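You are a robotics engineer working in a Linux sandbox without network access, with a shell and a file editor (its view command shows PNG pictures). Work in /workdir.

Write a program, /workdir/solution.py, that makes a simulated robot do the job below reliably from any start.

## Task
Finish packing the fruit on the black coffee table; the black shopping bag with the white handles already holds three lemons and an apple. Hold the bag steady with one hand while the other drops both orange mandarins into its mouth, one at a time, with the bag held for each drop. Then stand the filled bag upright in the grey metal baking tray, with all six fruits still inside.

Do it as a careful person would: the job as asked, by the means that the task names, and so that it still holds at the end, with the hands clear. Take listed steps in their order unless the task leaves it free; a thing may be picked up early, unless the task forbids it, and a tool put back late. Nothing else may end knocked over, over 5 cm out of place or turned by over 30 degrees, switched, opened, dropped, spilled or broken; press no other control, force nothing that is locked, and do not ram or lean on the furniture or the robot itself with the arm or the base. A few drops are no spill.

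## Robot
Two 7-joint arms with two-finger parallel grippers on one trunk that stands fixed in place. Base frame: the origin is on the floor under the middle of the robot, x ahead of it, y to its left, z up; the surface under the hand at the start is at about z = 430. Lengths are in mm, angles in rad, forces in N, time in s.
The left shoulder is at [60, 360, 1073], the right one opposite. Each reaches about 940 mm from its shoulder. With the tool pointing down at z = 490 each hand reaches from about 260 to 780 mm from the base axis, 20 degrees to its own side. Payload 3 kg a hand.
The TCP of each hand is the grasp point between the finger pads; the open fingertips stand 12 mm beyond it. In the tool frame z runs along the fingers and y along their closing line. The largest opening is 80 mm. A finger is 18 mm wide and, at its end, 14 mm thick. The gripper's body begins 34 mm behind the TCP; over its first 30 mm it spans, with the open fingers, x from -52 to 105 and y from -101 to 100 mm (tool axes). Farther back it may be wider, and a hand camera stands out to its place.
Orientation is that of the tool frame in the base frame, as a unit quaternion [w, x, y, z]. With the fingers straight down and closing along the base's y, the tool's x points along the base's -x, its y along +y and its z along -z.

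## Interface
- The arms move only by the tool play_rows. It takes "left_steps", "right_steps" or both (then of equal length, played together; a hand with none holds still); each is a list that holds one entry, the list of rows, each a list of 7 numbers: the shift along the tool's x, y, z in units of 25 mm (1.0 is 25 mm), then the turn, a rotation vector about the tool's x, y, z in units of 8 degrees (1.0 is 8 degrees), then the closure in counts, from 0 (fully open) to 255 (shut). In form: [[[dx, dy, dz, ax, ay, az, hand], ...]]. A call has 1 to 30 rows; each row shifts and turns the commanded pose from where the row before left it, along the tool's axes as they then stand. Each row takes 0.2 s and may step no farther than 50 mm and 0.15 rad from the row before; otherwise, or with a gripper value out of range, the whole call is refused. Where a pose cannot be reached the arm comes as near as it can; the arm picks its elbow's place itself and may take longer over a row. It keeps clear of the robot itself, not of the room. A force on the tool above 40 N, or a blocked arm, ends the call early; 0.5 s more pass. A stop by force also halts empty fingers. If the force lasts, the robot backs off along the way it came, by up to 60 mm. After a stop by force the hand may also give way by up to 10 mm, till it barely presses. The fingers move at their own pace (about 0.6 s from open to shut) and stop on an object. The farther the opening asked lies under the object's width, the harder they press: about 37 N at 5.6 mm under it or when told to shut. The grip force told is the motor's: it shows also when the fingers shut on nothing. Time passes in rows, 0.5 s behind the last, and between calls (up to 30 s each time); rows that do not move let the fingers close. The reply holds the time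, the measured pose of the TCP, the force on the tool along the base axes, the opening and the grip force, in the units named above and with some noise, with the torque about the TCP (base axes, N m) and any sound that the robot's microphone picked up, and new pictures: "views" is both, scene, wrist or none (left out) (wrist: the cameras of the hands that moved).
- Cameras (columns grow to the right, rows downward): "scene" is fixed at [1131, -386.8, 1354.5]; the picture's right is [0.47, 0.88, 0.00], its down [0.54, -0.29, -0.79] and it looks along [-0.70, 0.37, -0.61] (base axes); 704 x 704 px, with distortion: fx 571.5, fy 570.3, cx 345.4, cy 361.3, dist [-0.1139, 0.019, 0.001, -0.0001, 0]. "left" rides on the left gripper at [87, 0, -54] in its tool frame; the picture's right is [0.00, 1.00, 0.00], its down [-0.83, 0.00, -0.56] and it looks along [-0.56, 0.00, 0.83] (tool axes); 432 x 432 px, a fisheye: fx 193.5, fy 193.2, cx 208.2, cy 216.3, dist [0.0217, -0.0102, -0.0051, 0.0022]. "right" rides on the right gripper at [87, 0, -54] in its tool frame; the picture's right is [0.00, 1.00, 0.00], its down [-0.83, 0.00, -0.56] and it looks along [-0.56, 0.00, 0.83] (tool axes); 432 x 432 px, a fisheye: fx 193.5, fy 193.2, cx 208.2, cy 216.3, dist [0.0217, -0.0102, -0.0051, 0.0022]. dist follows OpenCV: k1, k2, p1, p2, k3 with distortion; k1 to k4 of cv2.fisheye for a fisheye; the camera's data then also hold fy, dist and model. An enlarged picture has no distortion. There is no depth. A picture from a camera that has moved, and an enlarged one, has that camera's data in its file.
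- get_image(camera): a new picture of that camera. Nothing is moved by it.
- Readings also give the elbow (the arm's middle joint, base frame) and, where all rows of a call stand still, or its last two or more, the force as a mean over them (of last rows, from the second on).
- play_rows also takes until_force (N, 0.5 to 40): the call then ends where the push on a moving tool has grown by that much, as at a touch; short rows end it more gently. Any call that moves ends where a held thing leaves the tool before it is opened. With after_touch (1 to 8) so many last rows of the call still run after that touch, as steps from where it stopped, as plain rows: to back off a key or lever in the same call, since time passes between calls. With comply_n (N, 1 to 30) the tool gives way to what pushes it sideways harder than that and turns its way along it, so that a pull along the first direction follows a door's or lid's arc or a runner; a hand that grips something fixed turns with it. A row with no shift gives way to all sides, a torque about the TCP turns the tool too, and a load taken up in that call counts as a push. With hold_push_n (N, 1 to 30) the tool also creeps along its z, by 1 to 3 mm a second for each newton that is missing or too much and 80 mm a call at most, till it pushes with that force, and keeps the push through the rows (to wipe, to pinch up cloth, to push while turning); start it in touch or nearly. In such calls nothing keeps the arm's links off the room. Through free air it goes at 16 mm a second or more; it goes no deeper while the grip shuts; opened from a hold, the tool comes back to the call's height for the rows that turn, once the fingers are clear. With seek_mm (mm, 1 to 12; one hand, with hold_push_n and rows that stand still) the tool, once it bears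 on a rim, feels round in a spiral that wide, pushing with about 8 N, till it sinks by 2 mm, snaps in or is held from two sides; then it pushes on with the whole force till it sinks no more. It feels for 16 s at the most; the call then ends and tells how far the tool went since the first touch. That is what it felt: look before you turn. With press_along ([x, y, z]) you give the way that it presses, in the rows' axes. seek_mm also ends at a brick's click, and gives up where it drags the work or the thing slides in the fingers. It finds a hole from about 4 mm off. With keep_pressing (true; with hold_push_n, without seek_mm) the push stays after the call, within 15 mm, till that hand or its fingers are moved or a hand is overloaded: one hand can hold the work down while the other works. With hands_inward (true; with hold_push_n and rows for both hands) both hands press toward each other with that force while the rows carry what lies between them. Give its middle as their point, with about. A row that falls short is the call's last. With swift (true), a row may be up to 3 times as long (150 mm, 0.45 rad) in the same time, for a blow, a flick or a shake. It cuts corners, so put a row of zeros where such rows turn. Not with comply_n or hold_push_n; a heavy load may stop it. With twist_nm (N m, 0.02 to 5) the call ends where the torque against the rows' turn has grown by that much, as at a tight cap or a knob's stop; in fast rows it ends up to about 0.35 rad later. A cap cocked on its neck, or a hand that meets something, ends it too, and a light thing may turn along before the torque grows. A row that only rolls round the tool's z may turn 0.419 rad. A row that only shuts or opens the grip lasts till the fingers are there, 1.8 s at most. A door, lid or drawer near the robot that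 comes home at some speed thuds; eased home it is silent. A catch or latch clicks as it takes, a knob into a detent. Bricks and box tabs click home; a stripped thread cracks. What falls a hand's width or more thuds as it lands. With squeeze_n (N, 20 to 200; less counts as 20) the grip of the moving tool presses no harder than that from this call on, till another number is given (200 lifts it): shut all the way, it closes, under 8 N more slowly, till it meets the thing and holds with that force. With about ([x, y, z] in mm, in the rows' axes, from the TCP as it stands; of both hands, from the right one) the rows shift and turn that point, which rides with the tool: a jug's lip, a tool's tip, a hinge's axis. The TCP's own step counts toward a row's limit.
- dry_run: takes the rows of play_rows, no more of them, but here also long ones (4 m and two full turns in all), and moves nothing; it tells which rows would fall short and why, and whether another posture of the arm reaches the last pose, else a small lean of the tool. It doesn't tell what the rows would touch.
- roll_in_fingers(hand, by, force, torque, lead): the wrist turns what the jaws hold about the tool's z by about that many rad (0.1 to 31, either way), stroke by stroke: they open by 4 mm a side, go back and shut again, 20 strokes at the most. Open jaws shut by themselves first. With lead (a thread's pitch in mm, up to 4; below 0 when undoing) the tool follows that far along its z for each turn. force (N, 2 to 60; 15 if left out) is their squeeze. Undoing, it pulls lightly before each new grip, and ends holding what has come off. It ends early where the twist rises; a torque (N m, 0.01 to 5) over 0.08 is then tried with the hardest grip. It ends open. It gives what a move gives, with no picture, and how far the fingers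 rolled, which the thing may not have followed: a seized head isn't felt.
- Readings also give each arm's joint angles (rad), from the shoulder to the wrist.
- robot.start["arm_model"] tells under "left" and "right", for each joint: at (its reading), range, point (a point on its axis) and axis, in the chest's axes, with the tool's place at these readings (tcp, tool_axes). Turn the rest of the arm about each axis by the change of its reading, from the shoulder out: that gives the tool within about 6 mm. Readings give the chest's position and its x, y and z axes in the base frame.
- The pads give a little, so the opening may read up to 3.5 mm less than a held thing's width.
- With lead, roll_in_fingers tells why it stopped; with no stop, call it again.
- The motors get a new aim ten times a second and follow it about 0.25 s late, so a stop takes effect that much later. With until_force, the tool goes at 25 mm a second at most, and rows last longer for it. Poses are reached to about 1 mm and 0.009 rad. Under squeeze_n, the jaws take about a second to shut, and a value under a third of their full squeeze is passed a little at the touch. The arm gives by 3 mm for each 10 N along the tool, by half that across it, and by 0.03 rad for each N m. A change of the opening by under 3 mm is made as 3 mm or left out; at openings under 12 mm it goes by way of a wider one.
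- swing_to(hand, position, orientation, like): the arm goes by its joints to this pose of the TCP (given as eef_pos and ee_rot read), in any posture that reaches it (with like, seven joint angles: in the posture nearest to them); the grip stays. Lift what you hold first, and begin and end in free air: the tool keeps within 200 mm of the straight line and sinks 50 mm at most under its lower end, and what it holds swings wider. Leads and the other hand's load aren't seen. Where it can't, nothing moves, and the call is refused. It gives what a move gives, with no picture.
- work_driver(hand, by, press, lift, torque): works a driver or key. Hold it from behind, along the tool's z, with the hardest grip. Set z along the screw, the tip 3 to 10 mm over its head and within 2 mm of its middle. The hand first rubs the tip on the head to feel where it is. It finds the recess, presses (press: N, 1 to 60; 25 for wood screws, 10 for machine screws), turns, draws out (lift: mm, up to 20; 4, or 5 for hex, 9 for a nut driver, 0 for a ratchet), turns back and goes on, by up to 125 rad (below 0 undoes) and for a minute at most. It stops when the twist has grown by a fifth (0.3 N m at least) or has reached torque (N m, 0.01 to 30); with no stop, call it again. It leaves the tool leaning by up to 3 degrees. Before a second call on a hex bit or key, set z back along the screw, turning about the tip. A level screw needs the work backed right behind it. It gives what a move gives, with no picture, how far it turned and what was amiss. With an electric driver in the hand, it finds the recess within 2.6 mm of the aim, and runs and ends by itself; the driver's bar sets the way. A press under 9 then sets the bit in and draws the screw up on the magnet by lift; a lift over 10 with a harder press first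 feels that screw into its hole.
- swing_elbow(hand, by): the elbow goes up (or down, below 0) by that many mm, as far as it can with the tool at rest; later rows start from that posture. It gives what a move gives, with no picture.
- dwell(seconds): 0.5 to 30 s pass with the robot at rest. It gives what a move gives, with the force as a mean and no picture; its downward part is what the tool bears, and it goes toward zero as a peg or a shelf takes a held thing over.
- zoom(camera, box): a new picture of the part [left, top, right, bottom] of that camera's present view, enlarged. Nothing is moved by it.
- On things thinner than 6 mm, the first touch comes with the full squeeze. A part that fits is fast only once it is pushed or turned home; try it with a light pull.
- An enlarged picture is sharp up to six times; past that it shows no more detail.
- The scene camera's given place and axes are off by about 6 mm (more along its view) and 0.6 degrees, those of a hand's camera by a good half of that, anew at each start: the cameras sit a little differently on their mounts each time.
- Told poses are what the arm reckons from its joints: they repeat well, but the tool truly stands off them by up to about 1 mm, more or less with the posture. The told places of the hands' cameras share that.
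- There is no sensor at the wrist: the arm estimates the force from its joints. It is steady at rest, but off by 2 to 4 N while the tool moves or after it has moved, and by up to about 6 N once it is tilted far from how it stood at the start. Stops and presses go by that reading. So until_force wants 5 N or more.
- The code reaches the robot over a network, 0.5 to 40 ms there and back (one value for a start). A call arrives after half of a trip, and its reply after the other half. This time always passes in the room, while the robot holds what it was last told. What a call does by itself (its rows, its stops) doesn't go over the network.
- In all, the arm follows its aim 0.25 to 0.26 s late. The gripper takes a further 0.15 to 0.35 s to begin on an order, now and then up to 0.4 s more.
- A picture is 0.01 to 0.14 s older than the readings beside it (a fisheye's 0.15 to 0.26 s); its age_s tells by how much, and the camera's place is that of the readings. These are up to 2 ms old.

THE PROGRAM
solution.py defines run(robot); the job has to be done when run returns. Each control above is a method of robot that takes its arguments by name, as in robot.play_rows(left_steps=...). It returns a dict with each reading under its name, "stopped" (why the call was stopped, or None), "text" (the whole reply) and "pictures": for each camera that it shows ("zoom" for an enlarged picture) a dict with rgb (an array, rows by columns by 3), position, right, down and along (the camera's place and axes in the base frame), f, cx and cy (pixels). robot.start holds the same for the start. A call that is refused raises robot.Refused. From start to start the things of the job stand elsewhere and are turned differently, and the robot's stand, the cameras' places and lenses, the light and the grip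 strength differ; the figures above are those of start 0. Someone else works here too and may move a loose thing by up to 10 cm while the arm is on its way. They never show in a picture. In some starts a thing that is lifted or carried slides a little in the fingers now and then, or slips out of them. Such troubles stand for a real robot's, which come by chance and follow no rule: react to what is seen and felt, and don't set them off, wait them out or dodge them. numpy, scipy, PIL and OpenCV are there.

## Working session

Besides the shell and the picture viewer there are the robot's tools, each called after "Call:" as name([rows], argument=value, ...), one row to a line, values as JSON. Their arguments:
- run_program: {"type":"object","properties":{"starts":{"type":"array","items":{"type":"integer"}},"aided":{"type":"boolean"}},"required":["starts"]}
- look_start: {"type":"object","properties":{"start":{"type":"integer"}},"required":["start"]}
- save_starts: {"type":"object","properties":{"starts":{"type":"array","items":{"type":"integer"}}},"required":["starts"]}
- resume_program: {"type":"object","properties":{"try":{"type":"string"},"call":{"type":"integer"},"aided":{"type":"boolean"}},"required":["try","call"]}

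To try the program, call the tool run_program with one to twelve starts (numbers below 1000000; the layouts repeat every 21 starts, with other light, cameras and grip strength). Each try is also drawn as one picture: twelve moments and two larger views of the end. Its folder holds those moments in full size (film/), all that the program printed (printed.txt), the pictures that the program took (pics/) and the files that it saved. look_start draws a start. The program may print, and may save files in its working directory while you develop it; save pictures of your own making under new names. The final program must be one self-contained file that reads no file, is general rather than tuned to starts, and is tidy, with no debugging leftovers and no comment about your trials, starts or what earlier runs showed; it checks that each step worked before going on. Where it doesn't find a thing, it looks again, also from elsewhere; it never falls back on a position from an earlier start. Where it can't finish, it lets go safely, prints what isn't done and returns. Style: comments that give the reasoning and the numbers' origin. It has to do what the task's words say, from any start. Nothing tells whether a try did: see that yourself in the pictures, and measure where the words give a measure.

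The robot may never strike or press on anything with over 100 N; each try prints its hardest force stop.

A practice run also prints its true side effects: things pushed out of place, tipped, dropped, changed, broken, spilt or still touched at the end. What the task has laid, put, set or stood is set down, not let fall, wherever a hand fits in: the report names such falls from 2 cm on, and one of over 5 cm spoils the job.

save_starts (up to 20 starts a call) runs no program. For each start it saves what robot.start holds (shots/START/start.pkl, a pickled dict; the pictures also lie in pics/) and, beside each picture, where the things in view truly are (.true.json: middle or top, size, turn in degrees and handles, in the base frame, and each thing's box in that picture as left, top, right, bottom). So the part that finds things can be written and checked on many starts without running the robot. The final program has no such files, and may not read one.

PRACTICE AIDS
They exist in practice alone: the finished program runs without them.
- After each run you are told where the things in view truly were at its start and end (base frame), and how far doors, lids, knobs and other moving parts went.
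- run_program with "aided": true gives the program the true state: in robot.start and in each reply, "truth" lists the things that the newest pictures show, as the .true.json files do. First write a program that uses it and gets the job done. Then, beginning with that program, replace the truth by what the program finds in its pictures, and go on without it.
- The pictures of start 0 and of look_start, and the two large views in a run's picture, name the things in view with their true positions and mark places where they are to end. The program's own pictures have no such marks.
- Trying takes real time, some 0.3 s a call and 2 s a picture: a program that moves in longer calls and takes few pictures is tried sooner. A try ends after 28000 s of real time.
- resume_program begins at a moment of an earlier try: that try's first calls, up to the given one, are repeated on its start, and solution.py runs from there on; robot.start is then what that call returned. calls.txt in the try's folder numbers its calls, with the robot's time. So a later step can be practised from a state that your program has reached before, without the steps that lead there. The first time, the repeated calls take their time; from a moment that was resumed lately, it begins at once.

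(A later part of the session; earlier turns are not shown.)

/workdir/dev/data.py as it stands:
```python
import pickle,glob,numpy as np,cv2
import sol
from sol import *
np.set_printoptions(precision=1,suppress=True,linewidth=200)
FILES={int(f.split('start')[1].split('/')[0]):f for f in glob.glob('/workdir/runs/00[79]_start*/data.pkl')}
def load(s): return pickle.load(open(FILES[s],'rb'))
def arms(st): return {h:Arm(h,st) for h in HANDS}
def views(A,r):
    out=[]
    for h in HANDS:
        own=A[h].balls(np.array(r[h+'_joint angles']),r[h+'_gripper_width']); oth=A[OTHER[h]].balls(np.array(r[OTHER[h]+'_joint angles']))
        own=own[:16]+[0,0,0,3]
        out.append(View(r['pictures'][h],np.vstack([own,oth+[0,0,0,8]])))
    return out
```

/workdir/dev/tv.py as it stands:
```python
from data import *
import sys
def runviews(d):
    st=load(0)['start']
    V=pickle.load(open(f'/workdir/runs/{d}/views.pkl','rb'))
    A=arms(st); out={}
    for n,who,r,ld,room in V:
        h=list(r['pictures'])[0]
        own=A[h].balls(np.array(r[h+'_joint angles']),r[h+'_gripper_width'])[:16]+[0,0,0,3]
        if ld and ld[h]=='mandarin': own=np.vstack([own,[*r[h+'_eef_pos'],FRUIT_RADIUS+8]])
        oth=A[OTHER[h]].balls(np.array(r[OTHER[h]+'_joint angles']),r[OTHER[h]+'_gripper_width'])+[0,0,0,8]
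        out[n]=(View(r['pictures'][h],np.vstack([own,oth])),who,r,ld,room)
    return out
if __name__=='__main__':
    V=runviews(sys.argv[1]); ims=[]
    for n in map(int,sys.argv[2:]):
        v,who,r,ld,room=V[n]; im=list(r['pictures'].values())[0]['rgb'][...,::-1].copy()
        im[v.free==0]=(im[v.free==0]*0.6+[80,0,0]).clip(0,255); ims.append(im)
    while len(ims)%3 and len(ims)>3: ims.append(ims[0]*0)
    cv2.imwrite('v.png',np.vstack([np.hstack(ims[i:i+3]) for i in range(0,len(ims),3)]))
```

```bash
cd /workdir && sed -E 's/ m\[[^]]*\]//g; s/ q\[[^]]*\]//g' runs/015_start2/log.txt | grep -v centre_fruit | cut -c1-175
```

```text
1 t2 swing enter<park<looks<survey<advance  | l [565, 290, 1008] w79.9 F[0, 1, 2] dq0.04 dp0.4 
2 t3 swing enter<park<looks<survey<advance  | r [565, -290, 1008] w79.9 F[1, -2, -3] dq0.01 dp0.6 
3 t3 get_i view<looks<survey<advance  left s[440, 283, 619, 0, 0] b[629, -242, 439, -97, 0] 
4 t3 get_i view<looks<survey<advance  right s[440, 283, 619, 0, 0] b[629, -242, 439, -97, 0] 
     find_bag ([442.6, 283.4, 437.3, -0.4, 0.8], 1.0, 24)
     upright [442.2, 279.1, 437.2, -0.3, 0.0]
     find_tray ([622.7, -243.6, 431.3, -7.2, 0.0], 1.0, 40)
     find_mandarins [[594.0, 77.0], [395.0, 89.0]]
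     plan_hold None
     plan_hold (4.8, [98.0, 40.0, 289.0])
     plan_drop (3.3, [-38.0, -25.0, 391.0])
     plan_pick (1.9, [150.0, -204.0, 31.0])
     plan_pick (1.2, [-47.0, -190.0, 27.0])
     plan_hold None
     plan_hold (4.8, [98.0, 40.0, 289.0])
     plan_drop (3.3, [-38.0, -25.0, 391.0])
5 t9 swing enter<hold<pack<advance  | l [540, 350, 930] w79.9 F[1, 1, 0] dq0.06 dp0.5 
6 t10 play_ enter<hold<pack<advance  | l [540, 349, 814] w79.9 F[0, 1, 1] 
7 t10 get_i view<see_bag<close_in<hold<pack<advance  left s[440, 283, 619, 0, 0] b[629, -242, 439, -97, 0] 
8 t10 get_i view<see_bag<close_in<hold<pack<advance  right s[440, 283, 619, 0, 0] b[629, -242, 439, -97, 0] 
     find_bag ([447.4, 283.5, 437.1, -1.3, 1.1], 0.89, 18)
     upright [442.5, 281.2, 437.9, -1.0, 0.0]
9 t11 play_ approach<close_in<hold<pack<advance  | l [542, 341, 786] w79.9 F[-1, 1, 2] 
10 t15 play_ approach<close_in<hold<pack<advance  | l [541, 319, 719] w79.9 F[0, 0, 0] 
11 t15 get_i view<see_bag<close_in<hold<pack<advance  left s[440, 283, 619, 0, 0] b[629, -242, 439, -97, 0] 
12 t15 get_i view<see_bag<close_in<hold<pack<advance  right s[440, 283, 619, 0, 0] b[629, -242, 439, -97, 0] 
     find_bag ([436.2, 282.3, 430.6, 0.8, 0.5], 1.0, 12)
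13 t21 play_ set_grip<close_in<hold<pack<advance  | l [541, 320, 720] w3.2 F[0, 1, 0] 
14 t21 get_i view<hold<pack<advance  left s[443, 285, 619, -1, 0] b[629, -242, 439, -97, 0] 
     count_fruit 4
     plan_pick (1.9, [152.0, -204.0, 31.0])
15 t24 swing enter<act<pick<pack<advance  | r [583, 48, 930] w79.9 F[1, 0, 0] dq0.02 dp0.5 
16 t26 play_ enter<act<pick<pack<advance  | r [581, 50, 557] w79.9 F[1, 0, -1] 
17 t26 get_i view<see_mandarin<pick<pack<advance  right s[443, 285, 619, -1, 0] b[629, -242, 439, -97, 0] 
18 t28 play_ approach<pick<pack<advance  | r [580, 60, 528] w79.9 F[1, 1, -1] 
19 t31 play_ approach<pick<pack<advance  | r [585, 78, 461] w79.9 F[1, 0, 0] 
20 t31 get_i view<see_mandarin<pick<pack<advance  right s[443, 285, 619, -1, 0] b[629, -242, 439, -97, 0] 
21 t34 play_ set_grip<pick<pack<advance  | r [585, 79, 461] w53.6 F[-2, 2, -2] 
22 t38 play_ retreat<pick<pack<advance  | r [577, 54, 930] w53.5 F[1, 2, -2] 
     plan_drop (3.5, [-38.0, -25.0, 391.0])
23 t42 swing enter<act<drop<pack<advance  | r [353, 214, 930] w53.5 F[1, 3, -2] dq0.11 dp0.5 
24 t42 play_ enter<act<drop<pack<advance  | r [353, 215, 896] w53.5 F[1, 3, -1] 
25 t44 play_ approach<drop<pack<advance  | r [369, 226, 873] w53.3 F[-1, 2, -2] 
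26 t47 play_ approach<drop<pack<advance  | r [404, 257, 821] w53.3 F[1, 3, 0] 
27 t49 play_ set_grip<drop<pack<advance  | r [404, 257, 821] w79.9 F[1, 3, 0] heard: thud 
28 t50 play_ retreat<drop<pack<advance  | r [353, 214, 929] w79.9 F[0, 3, -1] 
29 t50 get_i view<drop<pack<advance  left s[443, 285, 619, -1, 0] b[629, -242, 439, -97, 0] 
     count_fruit 5
     plan_pick (1.2, [-44.0, -193.0, 27.0])
30 t54 swing enter<act<pick<pack<advance  | r [392, 62, 930] w79.9 F[0, 2, -2] dq0.02 dp0.6 
31 t57 play_ enter<act<pick<pack<advance  | r [390, 61, 554] w79.9 F[0, 1, -2] 
32 t57 get_i view<see_mandarin<pick<pack<advance  right s[443, 285, 619, -1, 0] b[629, -242, 439, -97, 0] 
33 t58 play_ approach<pick<pack<advance  | r [397, 68, 524] w79.9 F[1, 0, -1] 
34 t62 play_ approach<pick<pack<advance  | r [400, 88, 457] w79.9 F[0, 2, -1] 
35 t62 get_i view<see_mandarin<pick<pack<advance  right s[443, 285, 619, -1, 0] b[629, -242, 439, -97, 0] 
36 t65 play_ set_grip<pick<pack<advance  | r [400, 88, 457] w53.6 F[0, 2, -2] 
37 t69 play_ retreat<pick<pack<advance  | r [396, 59, 930] w53.6 F[1, 1, -3] 
     plan_drop (2.9, [-38.0, -0.0, 361.0])
38 t74 swing enter<act<drop<pack<advance  | r [354, 239, 930] w53.6 F[2, 2, -2] dq0.08 dp0.4 
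39 t74 play_ enter<act<drop<pack<advance  | r [354, 240, 866] w53.6 F[0, 2, -2] 
40 t76 play_ approach<drop<pack<advance  | r [369, 251, 843] w53.6 F[0, 4, -1] 
41 t79 play_ approach<drop<pack<advance  | r [404, 283, 791] w53.6 F[0, 2, 0] 
42 t81 play_ set_grip<drop<pack<advance  | r [404, 283, 791] w79.6 F[0, 1, 1] heard: thud, thud 
43 t83 play_ retreat<drop<pack<advance  | r [354, 240, 930] w79.6 F[1, 2, 0] 
44 t83 get_i view<drop<pack<advance  left s[443, 285, 619, -1, 0] b[629, -242, 439, -97, 0] 
     count_fruit 7
45 t85 play_ set_grip<release<pack<advance  | l [541, 320, 719] w79.7 F[-1, 0, 1] 
46 t88 play_ retreat<release<pack<advance  | l [541, 351, 930] w79.7 F[0, 0, 0] 
47 t90 swing enter<park<looks<survey<advance  | l [565, 290, 1008] w79.7 F[1, 0, 1] dq0.01 dp0.6 
48 t93 swing enter<park<looks<survey<advance  | r [565, -290, 1008] w79.6 F[0, 0, -3] dq0.00 dp0.3 
49 t93 get_i view<looks<survey<advance  left s[443, 285, 619, -1, 0] b[629, -242, 439, -97, 0] 
50 t93 get_i view<looks<survey<advance  right s[443, 285, 619, -1, 0] b[629, -242, 439, -97, 0] 
     find_bag ([442.8, 284.5, 437.4, -1.7, 0.9], 1.0, 24)
     upright [445.6, 280.6, 437.2, -1.5, 0.0]
     find_tray ([622.1, -243.7, 431.1, -7.0, 0.0], 1.0, 40)
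     find_mandarins []
51 t96 swing enter<look_from<look_into_bag<advance  | l [490, 280, 930] w79.7 F[0, 0, 2] dq0.01 dp0.8 
52 t97 play_ enter<look_from<look_into_bag<advance  | l [492, 281, 840] w79.7 F[0, 0, 3] 
53 t97 get_i view<look_from<look_into_bag<advance  left s[443, 285, 619, -1, 0] b[629, -242, 439, -97, 0] 
54 t98 play_ retreat<look_from<look_into_bag<advance  | l [490, 280, 930] w79.7 F[0, 1, 2] 
55 t100 swing enter<park<look_into_bag<advance  | l [565, 290, 1008] w79.7 F[0, 1, 2] dq0.01 dp0.3 
     find_bag ([448.3, 284.3, 438.6, -1.4, 0.6], 1.0, 24)
     upright [447.5, 281.8, 439.0, -1.3, 0.0]
     count_fruit 6
     stands_in_tray (np.False_, [447.5, 281.8, 430.0, -1.3, 0.0], [622.7, -243.6, 431.3, -7.2, 0.0])
56 t102 swing enter<look_from<measure_tray<stand_in_tray<a  | r [668, -250, 929] w79.6 F[2, -3, -3] dq0.01 dp1.0 
57 t104 play_ enter<look_from<measure_tray<stand_in_tray<a  | r [668, -250, 690] w79.6 F[0, -2, -2] 
58 t104 get_i view<look_from<measure_tray<stand_in_tray<ad  right s[443, 285, 619, -1, 0] b[629, -242, 439, -97, 0] 
59 t106 play_ retreat<look_from<measure_tray<stand_in_tray  | r [667, -250, 930] w79.6 F[0, -2, -1] 
60 t111 swing enter<look_from<measure_tray<stand_in_tray<a  | r [555, -235, 930] w79.6 F[1, 1, -1] dq0.12 dp0.5 
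61 t113 play_ enter<look_from<measure_tray<stand_in_tray<a  | r [553, -235, 704] w79.6 F[1, 2, 0] 
62 t113 get_i view<look_from<measure_tray<stand_in_tray<ad  right s[443, 285, 619, -1, 0] b[629, -242, 439, -97, 0] 
63 t115 play_ retreat<look_from<measure_tray<stand_in_tray  | r [555, -236, 930] w79.6 F[-1, 2, 0] 
64 t120 swing enter<park<measure_tray<stand_in_tray<advanc  | r [565, -290, 1008] w79.6 F[0, -3, -3] dq0.03 dp0.2 
     find_tray ([632.3, -242.2, 431.6, -6.8, 0.0], 1.0, 40)
     plan_carry (3.6, [632.3, -242.2, 434.0, -6.8, 0.0], [[1.0, 0.0, 0.0, 30.0, 30.0, 0.0], [-1.0, 0.0, 0.0, 15.0, 30.0, 0.0]])
65 t124 swing enter<carry<stand_in_tray<advance  | l [451, 450, 930] w79.7 F[0, 0, 0] dq0.03 dp0.5 
66 t125 play_ enter<carry<stand_in_tray<advance  | l [451, 450, 871] w79.7 F[-1, 1, 1] 
67 t127 swing enter<carry<stand_in_tray<advance  | r [444, 134, 930] w79.6 F[0, 0, -2] dq0.01 dp0.5 
68 t128 play_ enter<carry<stand_in_tray<advance  | r [444, 132, 879] w79.6 F[2, 1, -1] 
69 t128 get_i view<see_bag<close_in<carry<stand_in_tray<ad  left s[443, 285, 619, -1, 0] b[629, -242, 439, -97, 0] 
70 t128 get_i view<see_bag<close_in<carry<stand_in_tray<ad  right s[443, 285, 619, -1, 0] b[629, -242, 439, -97, 0] 
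     find_bag ([444.1, 283.7, 435.2, -1.7, 0.7], 1.0, 24)
     upright [440.9, 285.5, 435.5, -1.7, 0.0]
71 t130 play_ approach<close_in<carry<stand_in_tray<advanc  | l [446, 438, 845] w79.7 F[-1, 0, 1] | r [437, 145, 850] w79.6 F[1, 0, -2] 
72 t133 play_ approach<close_in<carry<stand_in_tray<advanc  | l [444, 404, 783] w79.7 F[-1, 0, 1] | r [437, 163, 782] w79.6 F[0, 1, -2] 
73 t133 get_i view<see_bag<close_in<carry<stand_in_tray<ad  left s[443, 285, 619, -1, 0] b[629, -242, 439, -97, 0] 
74 t133 get_i view<see_bag<close_in<carry<stand_in_tray<ad  right s[443, 285, 619, -1, 0] b[629, -242, 439, -97, 0] 
     find_bag ([449.8, 288.0, 438.0, -1.3, 1.7], 0.85, 20)
75 t139 play_ set_grip<close_in<carry<stand_in_tray<advanc  | l [444, 404, 783] w0.0 F[-1, 0, 1] | r [437, 163, 782] w0.0 F[2, 0, 0] 
76 t139 get_i view<sight<carry<stand_in_tray<advance  left s[443, 285, 619, -1, 0] b[629, -242, 439, -97, 0] 
77 t139 get_i view<sight<carry<stand_in_tray<advance  right s[443, 285, 619, -1, 0] b[629, -242, 439, -97, 0] 
     sight ([-2.8, 2.3, 3.7], [-1.5, -1.4, 0.8], [440.9, 285.5, 430.0, -1.7, 0.0])
78 t141 play_ move_bag<carry<stand_in_tray<advance  | l [443, 403, 816] w0.2 F[0, 3, -3] | r [438, 162, 813] w0.0 F[1, -2, -5] 
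79 t141 get_i view<sight<carry<stand_in_tray<advance  left s[438, 285, 645, -1, 2] b[629, -242, 439, -97, 0] 
80 t141 get_i view<sight<carry<stand_in_tray<advance  right s[438, 285, 645, -1, 1] b[629, -242, 439, -97, 0] 
     sight ([-0.8, 1.9, -1.8], [-1.2, 2.7, 0.7], [440.9, 285.5, 463.0, -1.7, 0.0])
81 t144 play_ set_down<carry<stand_in_tray<advance  | l [444, 403, 784] w0.0 F[0, 0, 1] | r [438, 163, 782] w0.0 F[-1, 0, -1] 
82 t144 get_i view<sight<carry<stand_in_tray<advance  left s[435, 285, 619, 2, 0] b[629, -242, 439, -97, 0] 
83 t144 get_i view<sight<carry<stand_in_tray<advance  right s[435, 285, 619, 2, 0] b[629, -242, 439, -97, 0] 
     sight ([-7.8, 0.6, 7.6], [-0.1, -0.3, 3.0], [440.9, 285.5, 430.0, -1.7, 0.0])
84 t145 play_ move_bag<carry<stand_in_tray<advance  | l [444, 403, 816] w0.0 F[0, 2, -4] | r [437, 162, 814] w0.0 F[0, 0, -6] 
85 t145 get_i view<sight<carry<stand_in_tray<advance  left s[432, 285, 646, 1, 1] b[629, -242, 439, -97, 0] 
86 t145 get_i view<sight<carry<stand_in_tray<advance  right s[432, 286, 646, 1, 1] b[629, -242, 439, -97, 0] 
     sight ([-4.9, 2.3, 1.2], [0.3, -1.6, 3.6], [435.9, 285.7, 463.0, -1.7, 0.0])
87 t152 play_ move_bag<carry<stand_in_tray<advance  | l [549, 140, 819] w0.2 F[1, 4, -4] | r [530, -99, 816] w0.0 F[-1, 0, -6] 
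88 t152 get_i view<sight<carry<stand_in_tray<advance  left s[530, 23, 648, -1, 2] b[629, -242, 439, -97, 0] 
89 t152 get_i view<sight<carry<stand_in_tray<advance  right s[530, 23, 648, -1, 2] b[629, -242, 439, -97, 0] 
     sight ([0.0, 1.9, 3.8], [-0.5, 2.2, 3.0], [534.1, 21.8, 463.0, -4.2, 0.0])
90 t158 play_ move_bag<carry<stand_in_tray<advance  | l [650, -126, 817] w0.2 F[1, 5, -4] | r [622, -362, 817] w0.0 F[-1, -3, -5] 
91 t158 get_i view<sight<carry<stand_in_tray<advance  left s[627, -243, 647, -4, 1] b[629, -242, 439, -97, 0] 
92 t158 get_i view<sight<carry<stand_in_tray<advance  right s[627, -243, 647, -4, 1] b[629, -242, 439, -97, 0] 
     sight ([-3.8, 0.5, 3.7], [-0.5, -0.1, 2.7], [632.3, -242.2, 463.0, -6.8, 0.0])
93 t161 play_ set_down<carry<stand_in_tray<advance  | l [650, -126, 789] w0.0 F[0, 0, 1] | r [623, -360, 789] w0.0 F[1, 2, -1] 
94 t161 get_i view<sight<carry<stand_in_tray<advance  left s[627, -240, 623, -5, 0] b[629, -242, 439, -97, 0] 
95 t161 get_i view<sight<carry<stand_in_tray<advance  right s[627, -240, 623, -5, 0] b[629, -242, 439, -97, 0] 
     sight ([-7.0, 3.2, 5.9], [-0.1, -0.6, 1.1], [632.3, -242.2, 434.0, -6.8, 0.0])
96 t163 play_ set_grip<carry<stand_in_tray<advance  | l [650, -126, 790] w79.9 F[0, 0, 2] | r [623, -360, 789] w79.9 F[1, 1, -1] 
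97 t163 get_i view<sight<carry<stand_in_tray<advance  left s[627, -240, 623, -5, 0] b[629, -242, 439, -97, 0] 
98 t163 get_i view<sight<carry<stand_in_tray<advance  right s[627, -240, 623, -5, 0] b[629, -242, 439, -97, 0] 
     sight ([-9.4, 2.8, 3.5], [1.4, -1.1, 1.1], [632.3, -242.2, 434.0, -6.8, 0.0])
99 t165 play_ carry<stand_in_tray<advance  | l [656, -77, 875] w79.9 F[-1, 1, 1] | r [616, -410, 876] w79.9 F[1, 0, -2] 
100 t165 get_i view<sight<carry<stand_in_tray<advance  left s[627, -240, 623, -5, 0] b[629, -242, 439, -97, 0] 
101 t165 get_i view<sight<carry<stand_in_tray<advance  right s[627, -240, 623, -5, 0] b[629, -242, 439, -97, 0] 
     sight ([-8.7, 1.5, 2.3], [0.3, -0.2, 1.1], [632.3, -242.2, 434.0, -6.8, 0.0])
102 t166 play_ retreat<carry<stand_in_tray<advance  | l [656, -77, 931] w79.9 F[0, 1, 0] | r [616, -410, 930] w79.9 F[0, 2, -1] 
103 t168 swing enter<park<looks<survey<advance  | l [565, 290, 1008] w79.9 F[0, 1, 2] dq0.01 dp0.3 
104 t170 swing enter<park<looks<survey<advance  | r [565, -290, 1008] w79.9 F[2, -2, -3] dq0.01 dp0.3 
105 t170 get_i view<looks<survey<advance  left s[627, -240, 623, -5, 0] b[629, -242, 439, -97, 0] 
106 t170 get_i view<looks<survey<advance  right s[627, -240, 623, -5, 0] b[629, -242, 439, -97, 0] 
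     find_bag ([632.2, -220.9, 435.5, -5.6, 3.4], 0.83, 24)
     find_tray ([628.7, -243.2, 430.0, -7.1, 0.0], 0.9, 10)
     find_mandarins []
107 t173 swing enter<look_from<look_into_bag<advance  | r [662, -246, 930] w79.9 F[1, -2, -2] dq0.00 dp0.4 
108 t174 play_ enter<look_from<look_into_bag<advance  | r [662, -246, 844] w79.9 F[2, -3, -2] 
109 t174 get_i view<look_from<look_into_bag<advance  right s[627, -240, 623, -5, 0] b[629, -242, 439, -97, 0] 
110 t176 play_ retreat<look_from<look_into_bag<advance  | r [661, -246, 929] w79.9 F[0, -3, -4] 
111 t177 swing enter<park<look_into_bag<advance  | r [565, -290, 1008] w79.9 F[0, -2, -3] dq0.01 dp0.2 
     find_bag ([626.6, -239.2, 434.8, -5.2, 0.4], 0.92, 24)
     upright [624.7, -238.3, 434.5, -5.2, 0.0]
     count_fruit 6
     stands_in_tray (np.True_, [624.7, -238.3, 434.0, -5.2, 0.0], [632.3, -242.2, 431.6, -6.8, 0.0])
cpu 15
```

View /workdir/runs/015_start2/film.png

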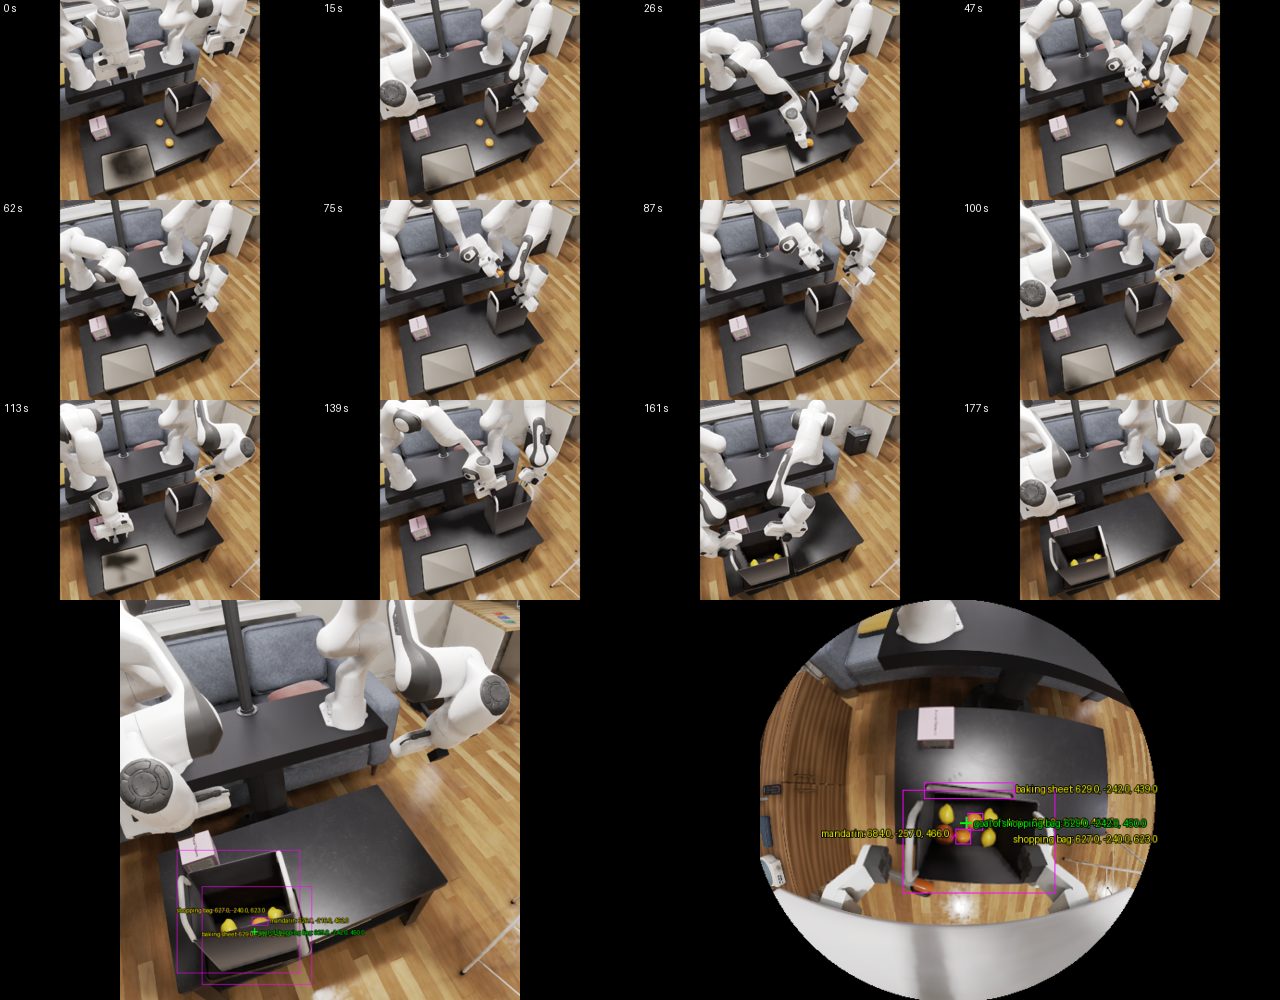

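```bash
cd /workdir/dev && python3 tv.py 015_start2 7 44 76 77 91 92
```

```text
(no output)
```

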